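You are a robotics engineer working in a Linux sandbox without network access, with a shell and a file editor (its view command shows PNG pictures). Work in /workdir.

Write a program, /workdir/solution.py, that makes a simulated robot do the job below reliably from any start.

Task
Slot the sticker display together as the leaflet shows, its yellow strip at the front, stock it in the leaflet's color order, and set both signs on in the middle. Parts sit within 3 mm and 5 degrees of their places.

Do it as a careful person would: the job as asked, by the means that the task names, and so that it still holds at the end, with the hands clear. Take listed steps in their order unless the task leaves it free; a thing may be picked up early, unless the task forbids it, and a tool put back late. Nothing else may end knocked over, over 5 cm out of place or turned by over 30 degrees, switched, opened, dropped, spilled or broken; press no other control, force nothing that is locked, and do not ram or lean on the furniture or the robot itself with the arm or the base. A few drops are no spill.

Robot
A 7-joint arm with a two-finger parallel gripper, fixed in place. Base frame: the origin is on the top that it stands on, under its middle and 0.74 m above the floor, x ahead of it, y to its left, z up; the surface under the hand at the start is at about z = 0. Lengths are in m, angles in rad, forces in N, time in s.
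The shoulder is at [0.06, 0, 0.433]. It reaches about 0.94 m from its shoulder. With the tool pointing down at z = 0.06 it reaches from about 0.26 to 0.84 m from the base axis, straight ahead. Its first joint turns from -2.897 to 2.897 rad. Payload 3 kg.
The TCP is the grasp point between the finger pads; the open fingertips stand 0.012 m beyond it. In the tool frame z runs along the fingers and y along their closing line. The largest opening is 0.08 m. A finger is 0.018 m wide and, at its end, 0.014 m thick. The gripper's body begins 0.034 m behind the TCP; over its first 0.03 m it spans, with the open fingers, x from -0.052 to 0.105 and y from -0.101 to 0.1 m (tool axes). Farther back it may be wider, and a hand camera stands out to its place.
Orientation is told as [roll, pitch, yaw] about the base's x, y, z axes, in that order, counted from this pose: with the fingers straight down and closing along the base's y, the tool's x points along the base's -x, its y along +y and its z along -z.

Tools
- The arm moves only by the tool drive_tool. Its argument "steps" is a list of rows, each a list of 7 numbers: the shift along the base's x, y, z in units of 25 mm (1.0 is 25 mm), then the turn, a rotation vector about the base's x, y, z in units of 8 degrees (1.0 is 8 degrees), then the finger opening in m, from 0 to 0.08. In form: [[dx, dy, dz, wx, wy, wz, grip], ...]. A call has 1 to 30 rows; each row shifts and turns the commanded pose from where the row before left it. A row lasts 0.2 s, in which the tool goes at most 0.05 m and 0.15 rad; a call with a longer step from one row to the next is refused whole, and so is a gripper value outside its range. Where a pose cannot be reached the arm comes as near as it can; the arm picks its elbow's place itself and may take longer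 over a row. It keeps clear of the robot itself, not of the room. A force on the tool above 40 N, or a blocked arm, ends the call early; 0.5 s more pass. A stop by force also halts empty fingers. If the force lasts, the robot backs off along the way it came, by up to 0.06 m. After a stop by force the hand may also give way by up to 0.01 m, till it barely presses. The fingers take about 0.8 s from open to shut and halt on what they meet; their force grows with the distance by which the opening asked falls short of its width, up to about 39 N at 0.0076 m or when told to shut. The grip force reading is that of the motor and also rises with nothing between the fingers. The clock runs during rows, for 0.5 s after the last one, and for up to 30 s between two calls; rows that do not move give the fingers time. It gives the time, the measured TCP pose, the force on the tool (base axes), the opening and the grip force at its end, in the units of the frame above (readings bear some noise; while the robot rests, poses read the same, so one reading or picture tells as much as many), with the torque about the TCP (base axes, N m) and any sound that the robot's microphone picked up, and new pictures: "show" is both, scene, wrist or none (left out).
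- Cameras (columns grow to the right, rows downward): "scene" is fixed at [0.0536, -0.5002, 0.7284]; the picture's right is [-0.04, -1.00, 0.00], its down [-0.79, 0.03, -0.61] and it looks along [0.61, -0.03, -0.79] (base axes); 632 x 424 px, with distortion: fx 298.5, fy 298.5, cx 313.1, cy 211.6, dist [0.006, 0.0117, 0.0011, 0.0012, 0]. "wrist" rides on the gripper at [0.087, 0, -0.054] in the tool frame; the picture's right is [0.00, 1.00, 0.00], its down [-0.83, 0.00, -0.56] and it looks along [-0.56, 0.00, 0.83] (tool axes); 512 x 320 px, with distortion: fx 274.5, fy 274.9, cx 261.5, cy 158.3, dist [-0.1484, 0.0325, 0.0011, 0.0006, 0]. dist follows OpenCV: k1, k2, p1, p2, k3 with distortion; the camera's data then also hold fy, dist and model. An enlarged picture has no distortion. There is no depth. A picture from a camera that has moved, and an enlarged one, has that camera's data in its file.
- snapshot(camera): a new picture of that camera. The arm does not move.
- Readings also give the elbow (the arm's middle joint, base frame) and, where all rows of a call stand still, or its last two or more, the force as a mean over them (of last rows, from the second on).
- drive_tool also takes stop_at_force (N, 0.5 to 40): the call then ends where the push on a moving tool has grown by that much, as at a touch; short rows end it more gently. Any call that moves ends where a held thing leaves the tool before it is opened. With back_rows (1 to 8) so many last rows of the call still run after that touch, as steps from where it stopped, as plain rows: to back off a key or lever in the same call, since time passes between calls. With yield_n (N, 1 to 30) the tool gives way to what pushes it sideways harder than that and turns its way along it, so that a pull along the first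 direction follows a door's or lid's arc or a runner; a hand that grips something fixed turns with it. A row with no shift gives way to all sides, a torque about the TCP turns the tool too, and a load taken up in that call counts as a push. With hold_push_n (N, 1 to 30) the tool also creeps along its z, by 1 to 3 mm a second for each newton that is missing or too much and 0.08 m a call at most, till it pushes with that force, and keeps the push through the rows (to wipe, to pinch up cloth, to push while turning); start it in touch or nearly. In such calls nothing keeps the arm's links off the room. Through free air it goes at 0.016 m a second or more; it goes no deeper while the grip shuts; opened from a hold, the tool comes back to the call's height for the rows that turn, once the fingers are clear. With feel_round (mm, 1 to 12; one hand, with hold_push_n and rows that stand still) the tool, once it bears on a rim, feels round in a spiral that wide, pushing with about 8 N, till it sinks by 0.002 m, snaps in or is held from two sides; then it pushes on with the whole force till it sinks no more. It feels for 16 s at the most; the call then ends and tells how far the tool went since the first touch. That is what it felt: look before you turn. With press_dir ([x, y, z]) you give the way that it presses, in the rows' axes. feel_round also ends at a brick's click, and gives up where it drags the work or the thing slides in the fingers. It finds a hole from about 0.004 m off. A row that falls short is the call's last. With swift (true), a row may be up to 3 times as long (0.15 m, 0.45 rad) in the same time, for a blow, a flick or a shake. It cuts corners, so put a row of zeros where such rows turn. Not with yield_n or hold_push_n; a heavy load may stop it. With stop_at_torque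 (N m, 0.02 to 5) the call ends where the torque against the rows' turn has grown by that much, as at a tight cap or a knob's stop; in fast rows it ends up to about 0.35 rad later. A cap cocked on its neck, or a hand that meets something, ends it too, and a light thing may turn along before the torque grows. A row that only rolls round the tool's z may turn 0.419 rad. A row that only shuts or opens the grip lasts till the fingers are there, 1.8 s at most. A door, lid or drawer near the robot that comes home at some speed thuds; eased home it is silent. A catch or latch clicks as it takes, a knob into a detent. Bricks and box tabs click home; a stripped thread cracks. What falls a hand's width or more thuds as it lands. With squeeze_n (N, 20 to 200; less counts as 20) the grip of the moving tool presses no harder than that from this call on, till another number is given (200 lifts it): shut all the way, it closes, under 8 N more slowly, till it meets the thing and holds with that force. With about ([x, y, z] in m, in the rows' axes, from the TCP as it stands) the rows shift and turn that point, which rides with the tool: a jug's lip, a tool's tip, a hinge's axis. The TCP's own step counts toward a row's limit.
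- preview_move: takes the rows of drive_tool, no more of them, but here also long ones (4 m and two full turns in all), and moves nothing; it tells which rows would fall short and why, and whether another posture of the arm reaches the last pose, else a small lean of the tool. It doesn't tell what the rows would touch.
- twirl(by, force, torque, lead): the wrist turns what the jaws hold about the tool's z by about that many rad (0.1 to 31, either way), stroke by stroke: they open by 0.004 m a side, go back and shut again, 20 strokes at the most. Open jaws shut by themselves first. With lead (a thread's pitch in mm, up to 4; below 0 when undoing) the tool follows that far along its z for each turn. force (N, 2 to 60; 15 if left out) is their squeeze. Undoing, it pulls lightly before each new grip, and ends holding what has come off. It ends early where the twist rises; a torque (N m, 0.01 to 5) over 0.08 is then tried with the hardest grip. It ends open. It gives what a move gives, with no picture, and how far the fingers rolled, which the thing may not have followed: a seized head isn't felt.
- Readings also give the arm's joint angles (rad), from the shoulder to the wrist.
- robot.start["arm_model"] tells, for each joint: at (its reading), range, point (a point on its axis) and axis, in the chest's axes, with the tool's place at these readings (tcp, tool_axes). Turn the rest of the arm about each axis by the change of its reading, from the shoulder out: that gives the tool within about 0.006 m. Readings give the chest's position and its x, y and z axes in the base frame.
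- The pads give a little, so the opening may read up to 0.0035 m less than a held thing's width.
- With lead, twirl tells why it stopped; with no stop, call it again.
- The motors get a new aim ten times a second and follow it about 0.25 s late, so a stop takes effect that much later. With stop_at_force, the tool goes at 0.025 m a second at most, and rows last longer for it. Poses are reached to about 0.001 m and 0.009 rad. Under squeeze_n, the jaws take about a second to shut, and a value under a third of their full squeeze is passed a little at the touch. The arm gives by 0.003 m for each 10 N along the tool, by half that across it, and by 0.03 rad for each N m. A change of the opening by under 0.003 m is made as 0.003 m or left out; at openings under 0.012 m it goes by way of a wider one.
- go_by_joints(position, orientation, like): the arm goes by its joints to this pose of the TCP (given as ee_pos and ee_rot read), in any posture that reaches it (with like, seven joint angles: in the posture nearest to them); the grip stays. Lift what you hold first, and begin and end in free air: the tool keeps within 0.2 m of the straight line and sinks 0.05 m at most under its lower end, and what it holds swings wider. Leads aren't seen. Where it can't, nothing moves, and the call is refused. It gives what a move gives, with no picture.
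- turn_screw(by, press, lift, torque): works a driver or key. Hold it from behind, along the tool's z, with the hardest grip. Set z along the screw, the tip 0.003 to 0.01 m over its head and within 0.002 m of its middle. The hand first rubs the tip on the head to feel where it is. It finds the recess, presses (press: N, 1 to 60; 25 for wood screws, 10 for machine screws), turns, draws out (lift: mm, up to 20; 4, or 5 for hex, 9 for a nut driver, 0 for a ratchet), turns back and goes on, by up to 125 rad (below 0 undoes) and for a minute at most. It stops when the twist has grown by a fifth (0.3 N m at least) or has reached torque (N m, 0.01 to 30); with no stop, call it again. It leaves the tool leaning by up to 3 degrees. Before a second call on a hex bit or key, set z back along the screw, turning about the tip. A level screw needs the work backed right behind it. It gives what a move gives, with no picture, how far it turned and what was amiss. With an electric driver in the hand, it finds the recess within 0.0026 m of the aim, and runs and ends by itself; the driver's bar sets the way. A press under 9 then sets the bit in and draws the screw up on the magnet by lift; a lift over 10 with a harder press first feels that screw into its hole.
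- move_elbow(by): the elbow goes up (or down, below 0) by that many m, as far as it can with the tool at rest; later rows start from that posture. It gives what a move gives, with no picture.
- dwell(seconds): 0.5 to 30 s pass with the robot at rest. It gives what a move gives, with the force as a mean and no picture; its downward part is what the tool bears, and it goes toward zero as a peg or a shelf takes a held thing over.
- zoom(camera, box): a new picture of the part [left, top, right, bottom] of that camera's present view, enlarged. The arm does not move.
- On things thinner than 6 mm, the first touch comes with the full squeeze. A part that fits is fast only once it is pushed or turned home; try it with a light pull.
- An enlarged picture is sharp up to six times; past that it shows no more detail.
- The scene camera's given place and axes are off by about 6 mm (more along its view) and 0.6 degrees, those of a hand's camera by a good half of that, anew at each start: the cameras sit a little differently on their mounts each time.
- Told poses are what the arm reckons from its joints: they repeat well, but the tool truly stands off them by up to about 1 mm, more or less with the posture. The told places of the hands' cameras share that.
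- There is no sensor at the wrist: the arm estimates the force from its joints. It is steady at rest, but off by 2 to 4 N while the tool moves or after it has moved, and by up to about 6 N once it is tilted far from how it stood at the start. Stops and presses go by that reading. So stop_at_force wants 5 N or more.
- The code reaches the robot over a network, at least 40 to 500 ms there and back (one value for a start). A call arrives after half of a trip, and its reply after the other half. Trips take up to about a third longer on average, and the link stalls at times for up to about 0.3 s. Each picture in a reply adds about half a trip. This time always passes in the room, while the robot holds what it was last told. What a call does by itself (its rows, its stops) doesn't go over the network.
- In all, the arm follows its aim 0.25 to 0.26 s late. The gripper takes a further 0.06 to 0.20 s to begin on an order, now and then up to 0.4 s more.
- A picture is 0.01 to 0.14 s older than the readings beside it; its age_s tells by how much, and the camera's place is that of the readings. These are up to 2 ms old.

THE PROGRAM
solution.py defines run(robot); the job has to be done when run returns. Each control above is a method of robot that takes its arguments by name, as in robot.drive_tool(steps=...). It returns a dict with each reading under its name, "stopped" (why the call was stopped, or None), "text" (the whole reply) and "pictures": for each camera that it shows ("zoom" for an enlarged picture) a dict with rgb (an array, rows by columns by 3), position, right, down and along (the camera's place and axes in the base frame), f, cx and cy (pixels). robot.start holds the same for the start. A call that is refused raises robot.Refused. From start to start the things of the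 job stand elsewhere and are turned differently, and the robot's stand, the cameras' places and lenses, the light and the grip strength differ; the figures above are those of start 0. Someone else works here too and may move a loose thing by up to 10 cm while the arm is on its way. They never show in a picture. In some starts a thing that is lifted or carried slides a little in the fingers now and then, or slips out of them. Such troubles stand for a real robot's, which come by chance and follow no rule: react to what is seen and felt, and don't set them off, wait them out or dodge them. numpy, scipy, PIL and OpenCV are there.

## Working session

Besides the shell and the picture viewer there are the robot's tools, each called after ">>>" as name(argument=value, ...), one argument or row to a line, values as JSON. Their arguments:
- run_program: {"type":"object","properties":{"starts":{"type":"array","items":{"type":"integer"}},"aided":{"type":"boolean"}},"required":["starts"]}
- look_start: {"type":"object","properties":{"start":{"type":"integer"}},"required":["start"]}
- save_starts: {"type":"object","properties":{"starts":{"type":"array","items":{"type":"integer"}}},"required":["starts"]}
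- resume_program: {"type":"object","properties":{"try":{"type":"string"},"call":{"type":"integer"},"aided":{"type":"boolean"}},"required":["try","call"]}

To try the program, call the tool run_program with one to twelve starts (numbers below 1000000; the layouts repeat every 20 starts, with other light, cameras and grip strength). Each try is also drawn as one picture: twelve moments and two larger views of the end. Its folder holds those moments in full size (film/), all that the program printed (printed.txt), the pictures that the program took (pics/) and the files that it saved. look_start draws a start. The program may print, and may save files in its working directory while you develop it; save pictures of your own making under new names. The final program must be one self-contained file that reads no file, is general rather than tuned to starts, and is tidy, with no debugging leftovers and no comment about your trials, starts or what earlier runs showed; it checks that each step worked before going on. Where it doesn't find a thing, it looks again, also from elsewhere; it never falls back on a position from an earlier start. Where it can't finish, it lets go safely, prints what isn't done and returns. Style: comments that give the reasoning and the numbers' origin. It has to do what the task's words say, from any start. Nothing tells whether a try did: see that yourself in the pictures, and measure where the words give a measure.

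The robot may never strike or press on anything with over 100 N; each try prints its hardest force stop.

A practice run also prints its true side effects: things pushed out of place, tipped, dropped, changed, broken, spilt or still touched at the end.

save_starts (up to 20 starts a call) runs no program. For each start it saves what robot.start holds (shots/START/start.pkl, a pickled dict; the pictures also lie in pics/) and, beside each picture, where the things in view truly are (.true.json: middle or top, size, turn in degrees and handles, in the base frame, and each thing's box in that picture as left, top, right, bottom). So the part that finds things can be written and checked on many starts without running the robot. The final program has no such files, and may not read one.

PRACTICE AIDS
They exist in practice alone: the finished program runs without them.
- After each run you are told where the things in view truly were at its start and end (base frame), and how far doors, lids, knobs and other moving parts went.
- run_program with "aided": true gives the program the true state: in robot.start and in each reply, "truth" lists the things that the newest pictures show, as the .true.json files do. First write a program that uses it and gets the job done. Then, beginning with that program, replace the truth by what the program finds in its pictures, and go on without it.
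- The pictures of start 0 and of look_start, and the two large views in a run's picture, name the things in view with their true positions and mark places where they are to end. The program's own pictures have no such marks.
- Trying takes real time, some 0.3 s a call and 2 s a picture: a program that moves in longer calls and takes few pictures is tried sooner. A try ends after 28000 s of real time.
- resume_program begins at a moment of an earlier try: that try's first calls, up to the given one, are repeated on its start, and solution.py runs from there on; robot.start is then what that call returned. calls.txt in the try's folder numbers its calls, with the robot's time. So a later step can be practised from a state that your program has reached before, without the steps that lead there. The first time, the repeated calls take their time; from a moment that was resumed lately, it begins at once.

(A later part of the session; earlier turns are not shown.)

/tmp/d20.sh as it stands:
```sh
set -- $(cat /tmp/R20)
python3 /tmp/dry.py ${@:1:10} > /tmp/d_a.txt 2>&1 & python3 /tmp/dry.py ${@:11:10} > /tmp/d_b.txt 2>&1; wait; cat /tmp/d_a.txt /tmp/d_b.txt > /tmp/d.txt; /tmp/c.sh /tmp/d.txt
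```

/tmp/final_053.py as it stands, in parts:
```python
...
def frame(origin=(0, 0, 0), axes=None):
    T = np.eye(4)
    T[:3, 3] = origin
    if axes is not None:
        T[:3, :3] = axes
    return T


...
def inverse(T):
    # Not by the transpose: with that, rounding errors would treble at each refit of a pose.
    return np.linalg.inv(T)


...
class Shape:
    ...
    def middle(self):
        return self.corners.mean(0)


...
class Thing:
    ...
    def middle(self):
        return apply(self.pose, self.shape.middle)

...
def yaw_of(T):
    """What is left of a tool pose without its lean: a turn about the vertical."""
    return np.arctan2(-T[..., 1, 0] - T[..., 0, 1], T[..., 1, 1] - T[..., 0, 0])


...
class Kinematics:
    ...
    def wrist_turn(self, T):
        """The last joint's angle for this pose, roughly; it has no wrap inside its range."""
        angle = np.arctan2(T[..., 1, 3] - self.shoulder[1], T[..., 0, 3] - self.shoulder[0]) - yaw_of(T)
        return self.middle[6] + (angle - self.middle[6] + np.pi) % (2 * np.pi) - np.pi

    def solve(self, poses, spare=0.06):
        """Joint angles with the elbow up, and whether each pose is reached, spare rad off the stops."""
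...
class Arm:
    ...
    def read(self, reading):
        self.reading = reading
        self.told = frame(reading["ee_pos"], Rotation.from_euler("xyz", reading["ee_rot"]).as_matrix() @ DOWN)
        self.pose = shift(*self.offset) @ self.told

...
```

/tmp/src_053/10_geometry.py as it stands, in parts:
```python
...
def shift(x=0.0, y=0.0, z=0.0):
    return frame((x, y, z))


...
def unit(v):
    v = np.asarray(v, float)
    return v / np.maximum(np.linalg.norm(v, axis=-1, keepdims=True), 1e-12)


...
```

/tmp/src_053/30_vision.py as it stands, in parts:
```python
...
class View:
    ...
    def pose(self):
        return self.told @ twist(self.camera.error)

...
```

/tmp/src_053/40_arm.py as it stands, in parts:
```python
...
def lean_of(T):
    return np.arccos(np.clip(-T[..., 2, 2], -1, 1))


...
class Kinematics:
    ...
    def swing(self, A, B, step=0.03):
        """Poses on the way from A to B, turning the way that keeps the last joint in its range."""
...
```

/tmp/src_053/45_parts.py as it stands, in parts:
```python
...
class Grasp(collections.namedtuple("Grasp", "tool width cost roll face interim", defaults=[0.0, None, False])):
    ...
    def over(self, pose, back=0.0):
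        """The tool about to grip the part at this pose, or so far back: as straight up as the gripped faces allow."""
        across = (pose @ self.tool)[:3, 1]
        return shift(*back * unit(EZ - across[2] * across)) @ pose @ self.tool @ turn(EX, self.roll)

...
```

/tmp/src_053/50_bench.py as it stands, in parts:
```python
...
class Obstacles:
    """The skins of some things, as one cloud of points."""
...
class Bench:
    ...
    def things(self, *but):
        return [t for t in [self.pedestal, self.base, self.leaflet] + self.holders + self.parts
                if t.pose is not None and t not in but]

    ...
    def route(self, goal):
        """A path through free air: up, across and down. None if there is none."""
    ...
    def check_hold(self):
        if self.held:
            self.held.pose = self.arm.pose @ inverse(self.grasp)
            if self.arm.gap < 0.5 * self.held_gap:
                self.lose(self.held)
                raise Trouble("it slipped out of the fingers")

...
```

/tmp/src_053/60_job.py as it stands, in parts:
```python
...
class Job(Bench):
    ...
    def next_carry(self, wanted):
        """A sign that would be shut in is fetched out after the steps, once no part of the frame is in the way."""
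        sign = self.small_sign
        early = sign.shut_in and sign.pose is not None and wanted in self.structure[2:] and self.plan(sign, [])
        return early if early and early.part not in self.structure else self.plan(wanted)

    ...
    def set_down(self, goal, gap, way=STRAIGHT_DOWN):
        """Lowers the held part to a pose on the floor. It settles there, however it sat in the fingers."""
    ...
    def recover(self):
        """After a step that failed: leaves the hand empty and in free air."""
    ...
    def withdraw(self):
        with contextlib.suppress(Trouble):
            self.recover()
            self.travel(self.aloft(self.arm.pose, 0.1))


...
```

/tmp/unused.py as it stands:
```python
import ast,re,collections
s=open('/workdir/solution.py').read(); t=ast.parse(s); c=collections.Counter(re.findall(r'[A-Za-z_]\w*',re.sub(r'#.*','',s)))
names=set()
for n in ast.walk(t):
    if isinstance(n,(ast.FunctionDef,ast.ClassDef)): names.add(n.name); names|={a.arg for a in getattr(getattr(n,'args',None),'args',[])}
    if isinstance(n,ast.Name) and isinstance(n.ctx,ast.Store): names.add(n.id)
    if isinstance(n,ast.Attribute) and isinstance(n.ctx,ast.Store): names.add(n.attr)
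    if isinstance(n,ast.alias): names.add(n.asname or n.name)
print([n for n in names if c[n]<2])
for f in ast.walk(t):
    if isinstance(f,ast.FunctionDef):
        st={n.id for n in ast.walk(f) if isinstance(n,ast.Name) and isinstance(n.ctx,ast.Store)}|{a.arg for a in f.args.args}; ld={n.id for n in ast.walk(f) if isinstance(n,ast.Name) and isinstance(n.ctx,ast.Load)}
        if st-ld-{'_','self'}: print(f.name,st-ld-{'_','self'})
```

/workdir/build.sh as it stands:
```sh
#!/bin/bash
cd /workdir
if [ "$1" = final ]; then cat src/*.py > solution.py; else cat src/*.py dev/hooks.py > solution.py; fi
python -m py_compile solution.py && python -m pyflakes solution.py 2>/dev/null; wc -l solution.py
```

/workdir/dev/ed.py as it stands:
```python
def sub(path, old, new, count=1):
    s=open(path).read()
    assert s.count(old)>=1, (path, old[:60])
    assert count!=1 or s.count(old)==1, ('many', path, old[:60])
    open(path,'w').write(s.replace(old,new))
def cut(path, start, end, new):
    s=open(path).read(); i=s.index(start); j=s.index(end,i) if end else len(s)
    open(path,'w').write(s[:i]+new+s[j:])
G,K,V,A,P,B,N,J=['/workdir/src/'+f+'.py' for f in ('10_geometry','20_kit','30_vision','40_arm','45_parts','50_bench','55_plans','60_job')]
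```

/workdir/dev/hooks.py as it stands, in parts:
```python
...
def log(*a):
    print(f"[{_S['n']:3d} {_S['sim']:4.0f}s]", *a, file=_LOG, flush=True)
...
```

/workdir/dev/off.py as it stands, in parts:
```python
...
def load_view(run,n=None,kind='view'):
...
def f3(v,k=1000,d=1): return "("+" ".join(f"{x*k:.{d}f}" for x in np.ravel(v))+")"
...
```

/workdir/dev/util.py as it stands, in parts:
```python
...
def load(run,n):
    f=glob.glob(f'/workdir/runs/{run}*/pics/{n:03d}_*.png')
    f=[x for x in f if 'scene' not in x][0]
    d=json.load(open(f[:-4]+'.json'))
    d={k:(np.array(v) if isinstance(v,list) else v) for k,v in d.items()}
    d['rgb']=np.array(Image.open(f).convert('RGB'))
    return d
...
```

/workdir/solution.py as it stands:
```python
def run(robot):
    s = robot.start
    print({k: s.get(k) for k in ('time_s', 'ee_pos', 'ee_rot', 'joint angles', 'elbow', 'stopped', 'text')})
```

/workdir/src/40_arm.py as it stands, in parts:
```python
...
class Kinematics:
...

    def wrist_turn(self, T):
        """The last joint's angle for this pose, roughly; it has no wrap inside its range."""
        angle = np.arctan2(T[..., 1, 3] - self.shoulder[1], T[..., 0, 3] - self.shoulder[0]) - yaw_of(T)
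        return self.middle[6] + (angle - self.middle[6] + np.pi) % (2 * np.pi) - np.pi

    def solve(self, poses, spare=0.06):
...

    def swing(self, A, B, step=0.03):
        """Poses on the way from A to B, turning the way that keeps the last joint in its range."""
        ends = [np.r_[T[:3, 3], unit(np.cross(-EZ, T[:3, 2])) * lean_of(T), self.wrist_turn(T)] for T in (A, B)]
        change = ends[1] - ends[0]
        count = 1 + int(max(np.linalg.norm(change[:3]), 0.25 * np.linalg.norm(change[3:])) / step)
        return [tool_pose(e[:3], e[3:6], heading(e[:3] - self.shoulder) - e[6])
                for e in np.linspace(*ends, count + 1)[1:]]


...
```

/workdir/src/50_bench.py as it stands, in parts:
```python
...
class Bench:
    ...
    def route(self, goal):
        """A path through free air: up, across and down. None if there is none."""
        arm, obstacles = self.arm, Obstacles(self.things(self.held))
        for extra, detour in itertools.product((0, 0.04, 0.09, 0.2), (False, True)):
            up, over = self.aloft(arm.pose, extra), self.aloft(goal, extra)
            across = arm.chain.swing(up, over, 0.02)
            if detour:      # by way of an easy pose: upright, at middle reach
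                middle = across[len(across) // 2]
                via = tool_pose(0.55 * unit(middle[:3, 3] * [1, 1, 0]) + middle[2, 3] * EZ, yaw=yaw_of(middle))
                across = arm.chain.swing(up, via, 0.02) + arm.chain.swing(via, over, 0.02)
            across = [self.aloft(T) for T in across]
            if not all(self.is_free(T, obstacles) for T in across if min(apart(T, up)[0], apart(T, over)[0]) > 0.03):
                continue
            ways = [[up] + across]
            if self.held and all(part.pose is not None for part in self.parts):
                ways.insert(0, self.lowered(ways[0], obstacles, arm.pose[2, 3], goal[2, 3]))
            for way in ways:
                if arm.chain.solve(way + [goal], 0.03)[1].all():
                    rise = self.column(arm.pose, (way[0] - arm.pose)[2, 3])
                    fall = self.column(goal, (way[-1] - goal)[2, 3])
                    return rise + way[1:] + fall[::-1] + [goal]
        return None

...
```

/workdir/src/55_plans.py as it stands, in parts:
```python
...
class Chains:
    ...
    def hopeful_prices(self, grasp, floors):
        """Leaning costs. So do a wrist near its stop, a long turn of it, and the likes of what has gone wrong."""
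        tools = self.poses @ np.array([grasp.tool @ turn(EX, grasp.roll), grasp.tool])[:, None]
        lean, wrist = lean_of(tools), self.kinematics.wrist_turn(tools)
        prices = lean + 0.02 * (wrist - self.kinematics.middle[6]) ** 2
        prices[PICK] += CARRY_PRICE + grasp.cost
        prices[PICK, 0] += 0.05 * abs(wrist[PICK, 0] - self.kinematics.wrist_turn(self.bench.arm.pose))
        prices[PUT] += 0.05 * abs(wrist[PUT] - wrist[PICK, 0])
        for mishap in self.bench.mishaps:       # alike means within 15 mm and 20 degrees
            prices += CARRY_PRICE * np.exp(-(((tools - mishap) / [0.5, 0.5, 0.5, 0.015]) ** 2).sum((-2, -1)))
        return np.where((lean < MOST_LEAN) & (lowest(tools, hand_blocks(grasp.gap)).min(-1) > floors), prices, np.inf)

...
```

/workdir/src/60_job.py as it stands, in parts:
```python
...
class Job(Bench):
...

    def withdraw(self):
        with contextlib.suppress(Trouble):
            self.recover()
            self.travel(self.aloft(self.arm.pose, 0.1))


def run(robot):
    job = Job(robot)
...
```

```bash
cd /workdir && cp /tmp/final_053.py solution.py && cat /tmp/dry.py /tmp/c.sh; cat > /tmp/w1.py <<'E'
exec(open('/workdir/dev/off.py').read().split("if __name__")[0])
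for n in (178,180,185):
    try: job,_=load_view('054_start227',n)
    except Exception as e: print(n,e); continue
    k=job.arm.chain; T=job.arm.pose
    j,ok=k.solve([T]); print(n,f3(T[:3,3]),'yaw %.2f nominal %.3f'%(yaw_of(T),k.wrist_turn(T)),'solver',j.round(2),ok,'real',pickle.load(open(f'/workdir/runs/054_start227/view{n}.pkl','rb'))['reading']['joint angles'])
for f in ('208','210'):
    import json; c=json.load(open(f'/workdir/runs/053_start227/pics/{f}_zoom.json'))
    T=frame(c['position'],Rotation.from_matrix(np.transpose([c['right'],c['down'],c['along']])).as_matrix())@inverse(job.mount)
    j,ok=k.solve([T]); print(f,f3(T[:3,3]),'yaw %.2f nominal %.3f'%(yaw_of(T),k.wrist_turn(T)),j.round(2),ok)
print('wrap at',k.middle[6]+np.pi,k.middle[6]-np.pi, k.low[6],k.high[6])
J=np.concatenate([np.loadtxt(f,ndmin=2) for f in glob.glob('/workdir/runs/0[345]*/joints.txt') if os.path.getsize(f)>100])
print(len(J),'calls; j7 near ends',(J[:,7]>1.95).sum(),(J[:,7]<-3.52).sum(),'j3>1.2',(abs(J[:,3])>1.2).sum())
E
timeout 200 python3 -u /tmp/w1.py; ls runs/054_start227/*.pkl | tail -12 | tr '\n' ' '
```

```text
exec(open('/workdir/dev/off.py').read().split("if __name__")[0])
for run in sys.argv[1:]:
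    d0=f'/workdir/runs/{run}'; st=sorted(glob.glob(d0+'/state*.pkl'))
    if not st: print(run,'no state'); continue
    job,_=load_view(run,int(st[0][-7:-4]),'state')
    print('==',run,[p.name for p in job.parts if p.pose is None])
    if any(p.pose is None for p in job.parts): continue
    job.foresee(job.small_sign); dry_run(job,os.environ.get("V"))
sed 's/0.._start//' $1 | awk '/^==/{printf "\n%s:",$2; next} /FAIL|LOOP/{printf " %s(%s %s)",$1,$2,$3; next} /\|  (MAT|HOLDER|DUMP)/{printf " [%s %s]",$1,$(NF-4); next} /MAT|HOLDER|DUMP/{printf " [%s>%s %s]",$1,$4,$(NF-4); next} {printf " (%s %s)",$1,$(NF-4)}'
178 (660.5 154.9 145.6) yaw -2.09 nominal 2.346 solver [[ 0.7   0.73 -0.45  1.9   0.51  0.64  2.02]] [ True] real [1.051, 0.937, -0.855, 1.854, 0.96, 0.838, 1.778]
180 (662.3 155.5 63.1) yaw -2.09 nominal 2.347 solver [[ 0.57  0.89 -0.31  1.82  0.51  0.5   2.02]] [ True] real [0.962, 1.091, -0.735, 1.761, 1.072, 0.745, 1.731]
185 (581.1 -16.2 97.7) yaw -0.79 nominal 0.755 solver [[-0.03  0.59  0.    2.26  0.01  0.29  0.74]] [ True] real [0.677, 0.744, -0.607, 2.185, 0.953, 0.504, 0.103]
208 (662.4 155.5 144.8) yaw -2.10 nominal 2.348 [[ 0.7   0.73 -0.46  1.89  0.51  0.64  2.02]] [ True]
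210 (662.1 155.1 63.0) yaw -2.09 nominal 2.347 [[ 0.57  0.89 -0.3   1.82  0.51  0.5   2.02]] [ True]
wrap at 2.356192653589793 -3.926992653589793 -3.64774 2.07694
25317 calls; j7 near ends 625 73 j3>1.2 530
runs/054_start227/view164.pkl runs/054_start227/view166.pkl runs/054_start227/view171.pkl runs/054_start227/view175.pkl runs/054_start227/view178.pkl runs/054_start227/view180.pkl runs/054_start227/view185.pkl runs/054_start227/view189.pkl runs/054_start227/view192.pkl runs/054_start227/view194.pkl runs/054_start227/view198.pkl runs/054_start227/view200.pkl 
```

```bash
cd /workdir && cp /tmp/d.txt /tmp/d_before.txt; grep -n "swing(\|wrist_turn" src/*.py | cut -c1-170; python3 - <<'E'
exec(open('dev/ed.py').read())
sub(A,'''    def wrist_turn(self, T):
        """The last joint's angle for this pose, roughly; it has no wrap inside its range."""
        angle = np.arctan2(T[..., 1, 3] - self.shoulder[1], T[..., 0, 3] - self.shoulder[0]) - yaw_of(T)
        return self.middle[6] + (angle - self.middle[6] + np.pi) % (2 * np.pi) - np.pi
''','''    def wrist_turn(self, T, near=None):
        """The last joint's angle for this pose with the elbow up, roughly: within half a turn of the given angle,
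        or else of the middle of its range."""
        angle = np.arctan2(T[..., 1, 3] - self.shoulder[1], T[..., 0, 3] - self.shoulder[0]) - yaw_of(T)
        near = self.middle[6] if near is None else near
        return near + (angle - near + np.pi) % (2 * np.pi) - np.pi
''')
sub(A,'''    def swing(self, A, B, step=0.03):
        """Poses on the way from A to B, turning the way that keeps the last joint in its range."""
        ends = [np.r_[T[:3, 3], unit(np.cross(-EZ, T[:3, 2])) * lean_of(T), self.wrist_turn(T)] for T in (A, B)]
        change = ends[1] - ends[0]
        count = 1 + int(max(np.linalg.norm(change[:3]), 0.25 * np.linalg.norm(change[3:])) / step)
''','''    def swing(self, A, B, wrist=None):
        """Poses 2 cm apart on the way from A to B, turning the way that keeps the last joint in its range.
        With the elbow aside, some poses are reached from both ends of that range: wrist is the joint's angle at A."""
        ends = [np.r_[T[:3, 3], unit(np.cross(-EZ, T[:3, 2])) * lean_of(T), self.wrist_turn(T, near)]
                for T, near in ((A, wrist), (B, None))]
        change = ends[1] - ends[0]
        count = 1 + int(max(np.linalg.norm(change[:3]), 0.25 * np.linalg.norm(change[3:])) / 0.02)
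''')
sub(B,'''        arm, obstacles = self.arm, Obstacles(self.things(self.held))
        for extra, detour''','''        arm, wrist, obstacles = self.arm, self.arm.reading["joint angles"][6], Obstacles(self.things(self.held))
        for extra, detour''')
sub(B,'across = arm.chain.swing(up, over, 0.02)','across = arm.chain.swing(up, over, wrist)')
sub(B,'across = arm.chain.swing(up, via, 0.02) + arm.chain.swing(via, over, 0.02)','across = arm.chain.swing(up, via, wrist) + arm.chain.swing(via, over)')
sub(N,'''        prices = lean + 0.02 * (wrist - self.kinematics.middle[6]) ** 2
''','''        to_stop = np.minimum(wrist - self.kinematics.low[6], self.kinematics.high[6] - wrist)
        prices = lean + 0.02 * (wrist - self.kinematics.middle[6]) ** 2 + 5 * np.maximum(0, 0.1 - to_stop)
''')
sub(J,'''    def withdraw(self):
        with contextlib.suppress(Trouble):
            self.recover()
            self.travel''','''    def withdraw(self):
        with contextlib.suppress(Trouble):
            self.recover()
        with contextlib.suppress(Trouble):
            if self.held:       # there was no way to bare mat, so it goes straight down till it touches
                self.set_down(shift(z=self.level - self.held.bottom) @ self.held.pose, self.held_by.gap)
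            self.travel''')
E
cat > /tmp/w2.py <<'E'
exec(open('/workdir/dev/off.py').read().split("if __name__")[0])
job,_=load_view('054_start227',175,'state'); c=job.next_carry(job.small_sign); k=job.arm.chain
print('plan: price %.2f'%c.price,'wrist %.2f'%k.wrist_turn(c.grasp.over(c.part.pose)),'lean %.0f'%(lean_of(c.grasp.over(c.part.pose))/DEG),c.stop.kind,c.part.name)
job,_=load_view('054_start227',185); goal=job.arm.pose.copy()
for pos,rot,j in (([0.653,0.1399,0.0739],[0.002,0.01,-2.583],[1.274,1.478,-1.178,1.799,1.576,1.162,2.073]),([0.662,0.155,0.063],[0,0,-2.11],[0.956,1.086,-0.728,1.763,1.063,0.74,1.735])):
    job.arm.read(dict(job.arm.reading,ee_pos=pos,ee_rot=rot,**{'joint angles':j})); job.arm.aim=job.arm.told; job.check_hold()
    p=job.route(goal); print(None if p is None else np.unwrap([yaw_of(T) for T in p]).round(1)[::3])
E
timeout 200 python3 -u /tmp/w2.py
```

```text
src/40_arm.py:106:    def wrist_turn(self, T):
src/40_arm.py:114:        joints = np.array([[heading(T[:3, 3] - self.shoulder), 0.5, 0, 1.9, 0, 0.7, self.wrist_turn(T)]
src/40_arm.py:145:    def swing(self, A, B, step=0.03):
src/40_arm.py:147:        ends = [np.r_[T[:3, 3], unit(np.cross(-EZ, T[:3, 2])) * lean_of(T), self.wrist_turn(T)] for T in (A, B)]
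src/50_bench.py:190:            across = arm.chain.swing(up, over, 0.02)
src/50_bench.py:194:                across = arm.chain.swing(up, via, 0.02) + arm.chain.swing(via, over, 0.02)
src/55_plans.py:40:        lean, wrist = lean_of(tools), self.kinematics.wrist_turn(tools)
src/55_plans.py:43:        prices[PICK, 0] += 0.05 * abs(wrist[PICK, 0] - self.kinematics.wrist_turn(self.bench.arm.pose))
plan: price 6.10 wrist 2.35 lean 0 home small sign
[-2.6 -2.4 -2.2 -2.  -1.7 -1.5 -1.3 -1.1 -0.9 -0.8]
[-2.1 -1.9 -1.7 -1.5 -1.3 -1.2 -1.  -0.8 -0.8]
```

```bash
cd /workdir && echo '{"real":900,"scene":0,"calls":50,"resume":[["/workdir/runs/054_start227",185]]}' > dev/cfg.json && ./build.sh && (nohup bash /tmp/d20.sh > /tmp/d20_after.txt 2>&1 &) ; bash /tmp/c.sh /tmp/d_before.txt
```

```text
2656 solution.py

100: [low>high 0.75]
81: [small 1.00] (yellow 1.90) [teal 1.71] (green 1.53)
82: (high 3.26) [left>purple 1.34] [small>purple 0.69] [small 1.63] (teal 1.63)
83: [low>back 0.44] [left>small 1.43] (small 2.37) (pink 1.88)
84: [small>header 0.53] (small 1.95) [red>green 0.19] [red 1.86]
85: [low>back 0.77] (high 3.41)
86: [left>orange 0.39] [small>header 0.50] (teal 1.77)
87: (high 3.41) [left>blue 1.33] [left>small 1.14] [orange 2.21] [orange 2.02] [teal 1.50]
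88: [right>small 1.51] [small 1.53] (teal 1.75)
89: [left>small 1.35] [orange 1.54] (teal 1.57)
90: [left>green 2.82] [left>small 1.94] [small 1.10] [teal 1.59] [teal 1.27] [teal 3.06] [pink 0.81]
91: [left>small 2.04] [red>purple 0.45] [red>header 1.05] [red 2.90] [red 1.36] [red 3.19]
92: [small>header 0.41] [small 1.59] [red 1.77]
93: [purple 1.95] [purple 2.88]
94: (high 3.51) [red 2.46] [teal 1.67]
95: (high 3.61) (yellow 1.67) [red 0.74] [teal 1.42]
96: [low>high 0.65] [small>green 1.20] [small 2.07] (teal 1.82) (brown 3.06)
97: (high 3.01) [left>small 1.59] (brown 2.47) (pink 2.26)
98: [small 1.26] [teal 1.53] [purple 0.34]
99: [small 0.79] [orange 1.02] [green 0.35]
```

>>> resume_program(
  try="053_start227",
  call=181,
  aided=true,
)

```text
start 227: the program ran to its end; ended at 536 s after 50 calls; force stops 0; side effects: none; picture: runs/056_start227/film.png
truly, at the start (base frame, m): low step middle [0.259, -0.146, 0.021], turned 40.0 degrees; high step middle [0.262, -0.049, 0.033], turned 45.0 degrees; stepped side middle [0.38, 0.03, 0.06], turned 45.0 degrees; stepped side middle [0.426, 0.076, 0.06], turned 45.0 degrees; slotted rail middle [0.463, -0.251, 0.02], turned 45.0 degrees; slotted rail middle [0.424, -0.212, 0.02], turned 45.0 degrees; slotted rail middle [0.385, -0.173, 0.02], turned 45.0 degrees; back panel middle [0.346, -0.134, 0.032], turned 45.0 degrees; red sticker box middle [0.802, 0.076, 0.041], turned -59.0 degrees; orange sticker box middle [0.845, 0.336, 0.023], turned 51.0 degrees; yellow sticker box middle [0.75, 0.143, 0.041], turned -163.0 degrees; green sticker box middle [0.719, 0.221, 0.041], turned 133.0 degrees; teal sticker box middle [0.907, 0.179, 0.041], turned 163.0 degrees; blue sticker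 box middle [0.49, 0.185, 0.041], turned 41.0 degrees; purple sticker box middle [0.624, 0.223, 0.041], turned 18.0 degrees; pink sticker box middle [0.764, 0.023, 0.041], turned -68.0 degrees
truly, at the end (base frame, m): low step middle [0.557, 0.008, 0.039], turned 45.0 degrees; high step middle [0.54, 0.026, 0.051], turned 45.0 degrees; stepped side middle [0.608, 0.063, 0.07], turned 45.0 degrees; stepped side middle [0.503, -0.043, 0.07], turned 45.0 degrees; slotted rail middle [0.547, 0.018, 0.086], turned 45.0 degrees; slotted rail middle [0.581, -0.016, 0.038], turned 45.0 degrees; slotted rail middle [0.564, 0.001, 0.062], turned 45.0 degrees; back panel middle [0.53, 0.036, 0.098], turned 45.0 degrees; red sticker box middle [0.802, 0.076, 0.041], turned -59.0 degrees; orange sticker box middle [0.845, 0.336, 0.023], turned 51.0 degrees; yellow sticker box middle [0.606, 0.026, 0.059], turned -135.0 degrees; green sticker box middle [0.719, 0.221, 0.041], turned 133.0 degrees; teal sticker box middle [0.907, 0.179, 0.041], turned 163.0 degrees; blue sticker box middle [0.507, -0.13, 0.041], turned -30.0 degrees; purple sticker box middle [0.624, 0.223, 0.041], turned 19.0 degrees; pink sticker box middle [0.764, 0.023, 0.041], turned -68.0 degrees
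```

```bash
cd /workdir && cut -c1-200 runs/056_start227/log.txt; head -12 runs/056_start227/joints.txt; for i in $(seq 40); do pgrep -f dry.py >/dev/null || break; sleep 6; done; diff <(bash /tmp/c.sh /tmp/d_before.txt) /tmp/d20_after.txt
```

```text
[185    0s] RESUMED /workdir/runs/054_start227 185 401.1 [1.274, 1.478, -1.178, 1.799, 1.576, 1.162, 2.073]
[185    0s] CFG /workdir/runs/056_start227 None
[185    0s]   RECOVER small sign
[189  424s]   lower h=-0.3 off (0.3 -0.3) F (-1 -1 1)  
[191  426s]   parked at (188 37 -18) up [0. 0. 1.]
[191  426s] SMALL SIGN real 34 cpu 4 j3 -1.1
[193  436s]   unwound [1.491, 1.152, -1.948, 2.143, 1.023, 1.632, -0.757] [0.021, -0.192, -0.017, 2.238, -0.003, 1.091, -0.002]
[200  458s]   STUDIED small sign True [1.38, 1.38, 1.39] at (189 37 -3) up [0. 0. 1.] 
[204  465s]   last look 1.35 (-0.2 -0.3 0.0)(-0.0 -0.0 -0.2) 
[207  470s]   took small sign (0 0 35) w 36 open 45 gap 35.4 lean 0 roll 0 price 4.03 r 0.68 
[209  474s]   held merit 1.56 (1.4 0.1 -0.4)(0.0 0.4 -0.0) gap 35.4 
[209  474s]   display True share 0.65 (0.7 -0.3 -0.2)(0.0 -0.0 0.3)
[210  478s]   lower h=0.2 off (-0.2 -0.2) F (-0 0 1)  
[213  481s]   display True share 0.78 (-0.3 0.3 0.2)(0.0 -0.0 -0.1)
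[213  481s]   inspect small sign ok 1 merit 1.70 0.5 mm 0.4 deg (0.2 -0.6 -0.3) 
[213  481s] YELLOW BOX real 84 cpu 8 j3 -0.2
[218  492s]   last look 1.42 (0.0 0.2 0.0)(-0.0 -0.0 0.5)  TRUE-est (1 0 0) tilt 0/0 yaw -0
[222  497s]   held merit 1.52 (0.9 -0.0 0.0)(-0.0 0.0 0.0) gap 45.1  TRUE-est (-1 -0 1) tilt 0/0 yaw -0
[222  497s]   took yellow box (0 0 60) w 46 open 64 gap 45.1 lean 0 roll 0 price 3.46 r 0.76  TRUE-est (1 0 0) tilt 0/0 yaw -0
[224  501s]   held merit 1.61 (0.3 0.0 -0.0)(0.0 -0.3 -0.0) gap 45.1  TRUE-est (-1 -0 1) tilt 0/0 yaw 0
[224  501s]   display True share 0.77 (0.2 -0.1 -0.3)(-0.0 -0.0 0.1)
[225  509s]   lower h=0.1 off (0.6 -0.0) F (-2 1 1)  
[228  512s]   display True share 0.70 (0.2 0.1 0.3)(0.0 0.0 0.0)
[228  512s]   inspect yellow box ok 1 merit 1.72 0.9 mm 0.2 deg (0.7 -0.1 -0.5)  TRUE-est (-1 -0 1) tilt 0/0 yaw -0
[228  512s] ORANGE BOX real 120 cpu 12 j3 0.4
[235  535s]   STUDIED orange box True [1.71, 1.76] at (435 25 -5) up [-1. -0. -0.]  TRUE-est (-0 -0 0) tilt 90/90 yaw 18
[235  535s]   plan orange box cpu 6.6 orange box
[235  535s] STOP calls
[235  535s] END real 144
186 1.367 1.499 -1.408 1.881 1.559 1.389 2.075
187 1.286 1.443 -1.206 1.785 1.518 1.185 -0.195
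188 1.255 1.452 -1.148 1.723 1.506 1.134 -1.997
189 1.211 1.449 -1.07 1.689 1.494 1.059 -1.997
190 1.211 1.45 -1.07 1.689 1.494 1.059 -1.997
191 1.26 1.356 -1.145 1.766 1.422 1.115 -1.997
192 1.491 1.152 -1.948 2.143 1.023 1.632 -0.757
193 0.021 -0.192 -0.017 2.238 -0.003 1.091 -0.002
194 0.178 0.384 0.094 2.18 -0.066 0.518 0.077
196 -0.229 0.658 0.476 1.775 -0.325 0.831 -1.951
198 0.229 0.593 0.056 1.785 -0.047 0.796 0.178
199 0.682 0.637 -0.368 1.768 0.218 0.82 2.072
2,4c2,4
< 100: [low>high 0.75]
< 81: [small 1.00] (yellow 1.90) [teal 1.71] (green 1.53)
< 82: (high 3.26) [left>purple 1.34] [small>purple 0.69] [small 1.63] (teal 1.63)
---
> 100: [low>high 0.75] (small 1.89)
> 81: [small 1.00] (yellow 3.54) [teal 1.71] (green 1.53)
> 82: (high 3.26) [left>purple 1.34] [small>purple 0.69] [small 2.27] (teal 1.63)
9,10c9,10
< 87: (high 3.41) [left>blue 1.33] [left>small 1.14] [orange 2.21] [orange 2.02] [teal 1.50]
< 88: [right>small 1.51] [small 1.53] (teal 1.75)
---
> 87: (high 3.41) [left>blue 1.33] [left>small 1.14] [orange 2.65] [orange 2.02] [teal 1.50]
> 88: [right>small 1.51] [small 1.53] (red 0.69) (teal 1.75)
15c15
< 93: [purple 1.95] [purple 2.88]
---
> 93: [purple 2.03] [purple 2.88]
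17,18c17,18
< 95: (high 3.61) (yellow 1.67) [red 0.74] [teal 1.42]
< 96: [low>high 0.65] [small>green 1.20] [small 2.07] (teal 1.82) (brown 3.06)
---
> 95: (high 3.61) (yellow 1.67) [red 0.86] [teal 1.42]
> 96: [low>high 0.65] [small>green 1.20] [small 2.07] (teal 1.82) (brown 4.35)
```

```bash
cd /workdir && cp /tmp/src_053/55_plans.py src/55_plans.py && cp /tmp/d_before.txt /tmp/d.txt && cat > /tmp/exp_release.py <<'E'
# the hand holds the sign and no way across is to be had
job.check_hold()
job.route = lambda goal: None
job.withdraw()
log('after withdraw: held', job.held and job.held.name, 'gap', job.arm.gap, 'tcp', job.arm.pose[:3, 3], job.arm.reading['contact_force'])
E
echo '{"real":600,"scene":0,"calls":50,"exp":"/tmp/exp_release.py","resume":[["/workdir/runs/054_start227",185]]}' > dev/cfg.json && ./build.sh && diff -r /tmp/src_053 src
```

```text
2655 solution.py
diff -r /tmp/src_053/40_arm.py src/40_arm.py
106,107c106,108
<     def wrist_turn(self, T):
<         """The last joint's angle for this pose, roughly; it has no wrap inside its range."""
---
>     def wrist_turn(self, T, near=None):
>         """The last joint's angle for this pose with the elbow up, roughly: within half a turn of the given angle,
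>         or else of the middle of its range."""
109c110,111
<         return self.middle[6] + (angle - self.middle[6] + np.pi) % (2 * np.pi) - np.pi
---
>         near = self.middle[6] if near is None else near
>         return near + (angle - near + np.pi) % (2 * np.pi) - np.pi
145,147c147,151
<     def swing(self, A, B, step=0.03):
<         """Poses on the way from A to B, turning the way that keeps the last joint in its range."""
<         ends = [np.r_[T[:3, 3], unit(np.cross(-EZ, T[:3, 2])) * lean_of(T), self.wrist_turn(T)] for T in (A, B)]
---
>     def swing(self, A, B, wrist=None):
>         """Poses 2 cm apart on the way from A to B, turning the way that keeps the last joint in its range.
>         With the elbow aside, some poses are reached from both ends of that range: wrist is the joint's angle at A."""
>         ends = [np.r_[T[:3, 3], unit(np.cross(-EZ, T[:3, 2])) * lean_of(T), self.wrist_turn(T, near)]
>                 for T, near in ((A, wrist), (B, None))]
149c153
<         count = 1 + int(max(np.linalg.norm(change[:3]), 0.25 * np.linalg.norm(change[3:])) / step)
---
>         count = 1 + int(max(np.linalg.norm(change[:3]), 0.25 * np.linalg.norm(change[3:])) / 0.02)
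diff -r /tmp/src_053/50_bench.py src/50_bench.py
187c187
<         arm, obstacles = self.arm, Obstacles(self.things(self.held))
---
>         arm, wrist, obstacles = self.arm, self.arm.reading["joint angles"][6], Obstacles(self.things(self.held))
190c190
<             across = arm.chain.swing(up, over, 0.02)
---
>             across = arm.chain.swing(up, over, wrist)
194c194
<                 across = arm.chain.swing(up, via, 0.02) + arm.chain.swing(via, over, 0.02)
---
>                 across = arm.chain.swing(up, via, wrist) + arm.chain.swing(via, over)
diff -r /tmp/src_053/60_job.py src/60_job.py
504a505,507
>         with contextlib.suppress(Trouble):
>             if self.held:       # there was no way to bare mat, so it goes straight down till it touches
>                 self.set_down(shift(z=self.level - self.held.bottom) @ self.held.pose, self.held_by.gap)
```

>>> resume_program(
  try="053_start227",
  call=181,
  aided=true,
)

```text
start 227: the program ran to its end; ended at 417 s after 5 calls; force stops 0; side effects: none; picture: runs/057_start227/film.png
truly, at the start (base frame, m): low step middle [0.259, -0.146, 0.021], turned 40.0 degrees; high step middle [0.262, -0.049, 0.033], turned 45.0 degrees; stepped side middle [0.38, 0.03, 0.06], turned 45.0 degrees; stepped side middle [0.426, 0.076, 0.06], turned 45.0 degrees; slotted rail middle [0.463, -0.251, 0.02], turned 45.0 degrees; slotted rail middle [0.424, -0.212, 0.02], turned 45.0 degrees; slotted rail middle [0.385, -0.173, 0.02], turned 45.0 degrees; back panel middle [0.346, -0.134, 0.032], turned 45.0 degrees; red sticker box middle [0.802, 0.076, 0.041], turned -59.0 degrees; orange sticker box middle [0.845, 0.336, 0.023], turned 51.0 degrees; yellow sticker box middle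 [0.75, 0.143, 0.041], turned -163.0 degrees; green sticker box middle [0.719, 0.221, 0.041], turned 133.0 degrees; teal sticker box middle [0.907, 0.179, 0.041], turned 163.0 degrees; blue sticker box middle [0.49, 0.185, 0.041], turned 41.0 degrees; purple sticker box middle [0.624, 0.223, 0.041], turned 18.0 degrees; pink sticker box middle [0.764, 0.023, 0.041], turned -68.0 degrees
truly, at the end (base frame, m): low step middle [0.557, 0.008, 0.039], turned 45.0 degrees; high step middle [0.54, 0.026, 0.051], turned 45.0 degrees; stepped side middle [0.608, 0.063, 0.07], turned 45.0 degrees; stepped side middle [0.503, -0.043, 0.07], turned 45.0 degrees; slotted rail middle [0.547, 0.018, 0.086], turned 45.0 degrees; slotted rail middle [0.581, -0.017, 0.038], turned 45.0 degrees; slotted rail middle [0.564, 0.001, 0.062], turned 45.0 degrees; back panel middle [0.53, 0.036, 0.098], turned 45.0 degrees; red sticker box middle [0.802, 0.076, 0.041], turned -59.0 degrees; orange sticker box middle [0.845, 0.336, 0.023], turned 51.0 degrees; yellow sticker box middle [0.75, 0.143, 0.041], turned -163.0 degrees; green sticker box middle [0.719, 0.221, 0.041], turned 133.0 degrees; teal sticker box middle [0.907, 0.179, 0.041], turned 163.0 degrees; blue sticker box middle [0.507, -0.13, 0.041], turned -30.0 degrees; purple sticker box middle [0.624, 0.223, 0.041], turned 19.0 degrees; pink sticker box middle [0.764, 0.023, 0.041], turned -68.0 degrees
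```

```bash
cd /workdir && ./build.sh final && awk 'length>120' solution.py; python3 /tmp/unused.py; cp solution.py /tmp/final_058.py; wc -l solution.py; diff /tmp/final_053.py solution.py; grep -n -i "hook\|cfg\|truth\|open(" solution.py | head
```

```text
2489 solution.py
['run']
2489 solution.py
898,899c898,900
<     def wrist_turn(self, T):
<         """The last joint's angle for this pose, roughly; it has no wrap inside its range."""
---
>     def wrist_turn(self, T, near=None):
>         """The last joint's angle for this pose with the elbow up, roughly: within half a turn of the given angle,
>         or else of the middle of its range."""
901c902,903
<         return self.middle[6] + (angle - self.middle[6] + np.pi) % (2 * np.pi) - np.pi
---
>         near = self.middle[6] if near is None else near
>         return near + (angle - near + np.pi) % (2 * np.pi) - np.pi
937,939c939,943
<     def swing(self, A, B, step=0.03):
<         """Poses on the way from A to B, turning the way that keeps the last joint in its range."""
<         ends = [np.r_[T[:3, 3], unit(np.cross(-EZ, T[:3, 2])) * lean_of(T), self.wrist_turn(T)] for T in (A, B)]
---
>     def swing(self, A, B, wrist=None):
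>         """Poses 2 cm apart on the way from A to B, turning the way that keeps the last joint in its range.
>         With the elbow aside, some poses are reached from both ends of that range: wrist is the joint's angle at A."""
>         ends = [np.r_[T[:3, 3], unit(np.cross(-EZ, T[:3, 2])) * lean_of(T), self.wrist_turn(T, near)]
>                 for T, near in ((A, wrist), (B, None))]
941c945
<         count = 1 + int(max(np.linalg.norm(change[:3]), 0.25 * np.linalg.norm(change[3:])) / step)
---
>         count = 1 + int(max(np.linalg.norm(change[:3]), 0.25 * np.linalg.norm(change[3:])) / 0.02)
1536c1540
<         arm, obstacles = self.arm, Obstacles(self.things(self.held))
---
>         arm, wrist, obstacles = self.arm, self.arm.reading["joint angles"][6], Obstacles(self.things(self.held))
1539c1543
<             across = arm.chain.swing(up, over, 0.02)
---
>             across = arm.chain.swing(up, over, wrist)
1543c1547
<                 across = arm.chain.swing(up, via, 0.02) + arm.chain.swing(via, over, 0.02)
---
>                 across = arm.chain.swing(up, via, wrist) + arm.chain.swing(via, over)
2469a2474,2476
>         with contextlib.suppress(Trouble):
>             if self.held:       # there was no way to bare mat, so it goes straight down till it touches
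>                 self.set_down(shift(z=self.level - self.held.bottom) @ self.held.pose, self.held_by.gap)
```

```bash
cd /workdir && cmp solution.py /tmp/final_058.py && echo same; ls; ls -d runs/* 2>/dev/null | tail -5
```

```text
same
__pycache__
build.sh
dev
pics
runs
shots
solution.py
src
start0
v
runs/053_start229
runs/054_start227
runs/055_start227
runs/056_start227
runs/057_start227
```

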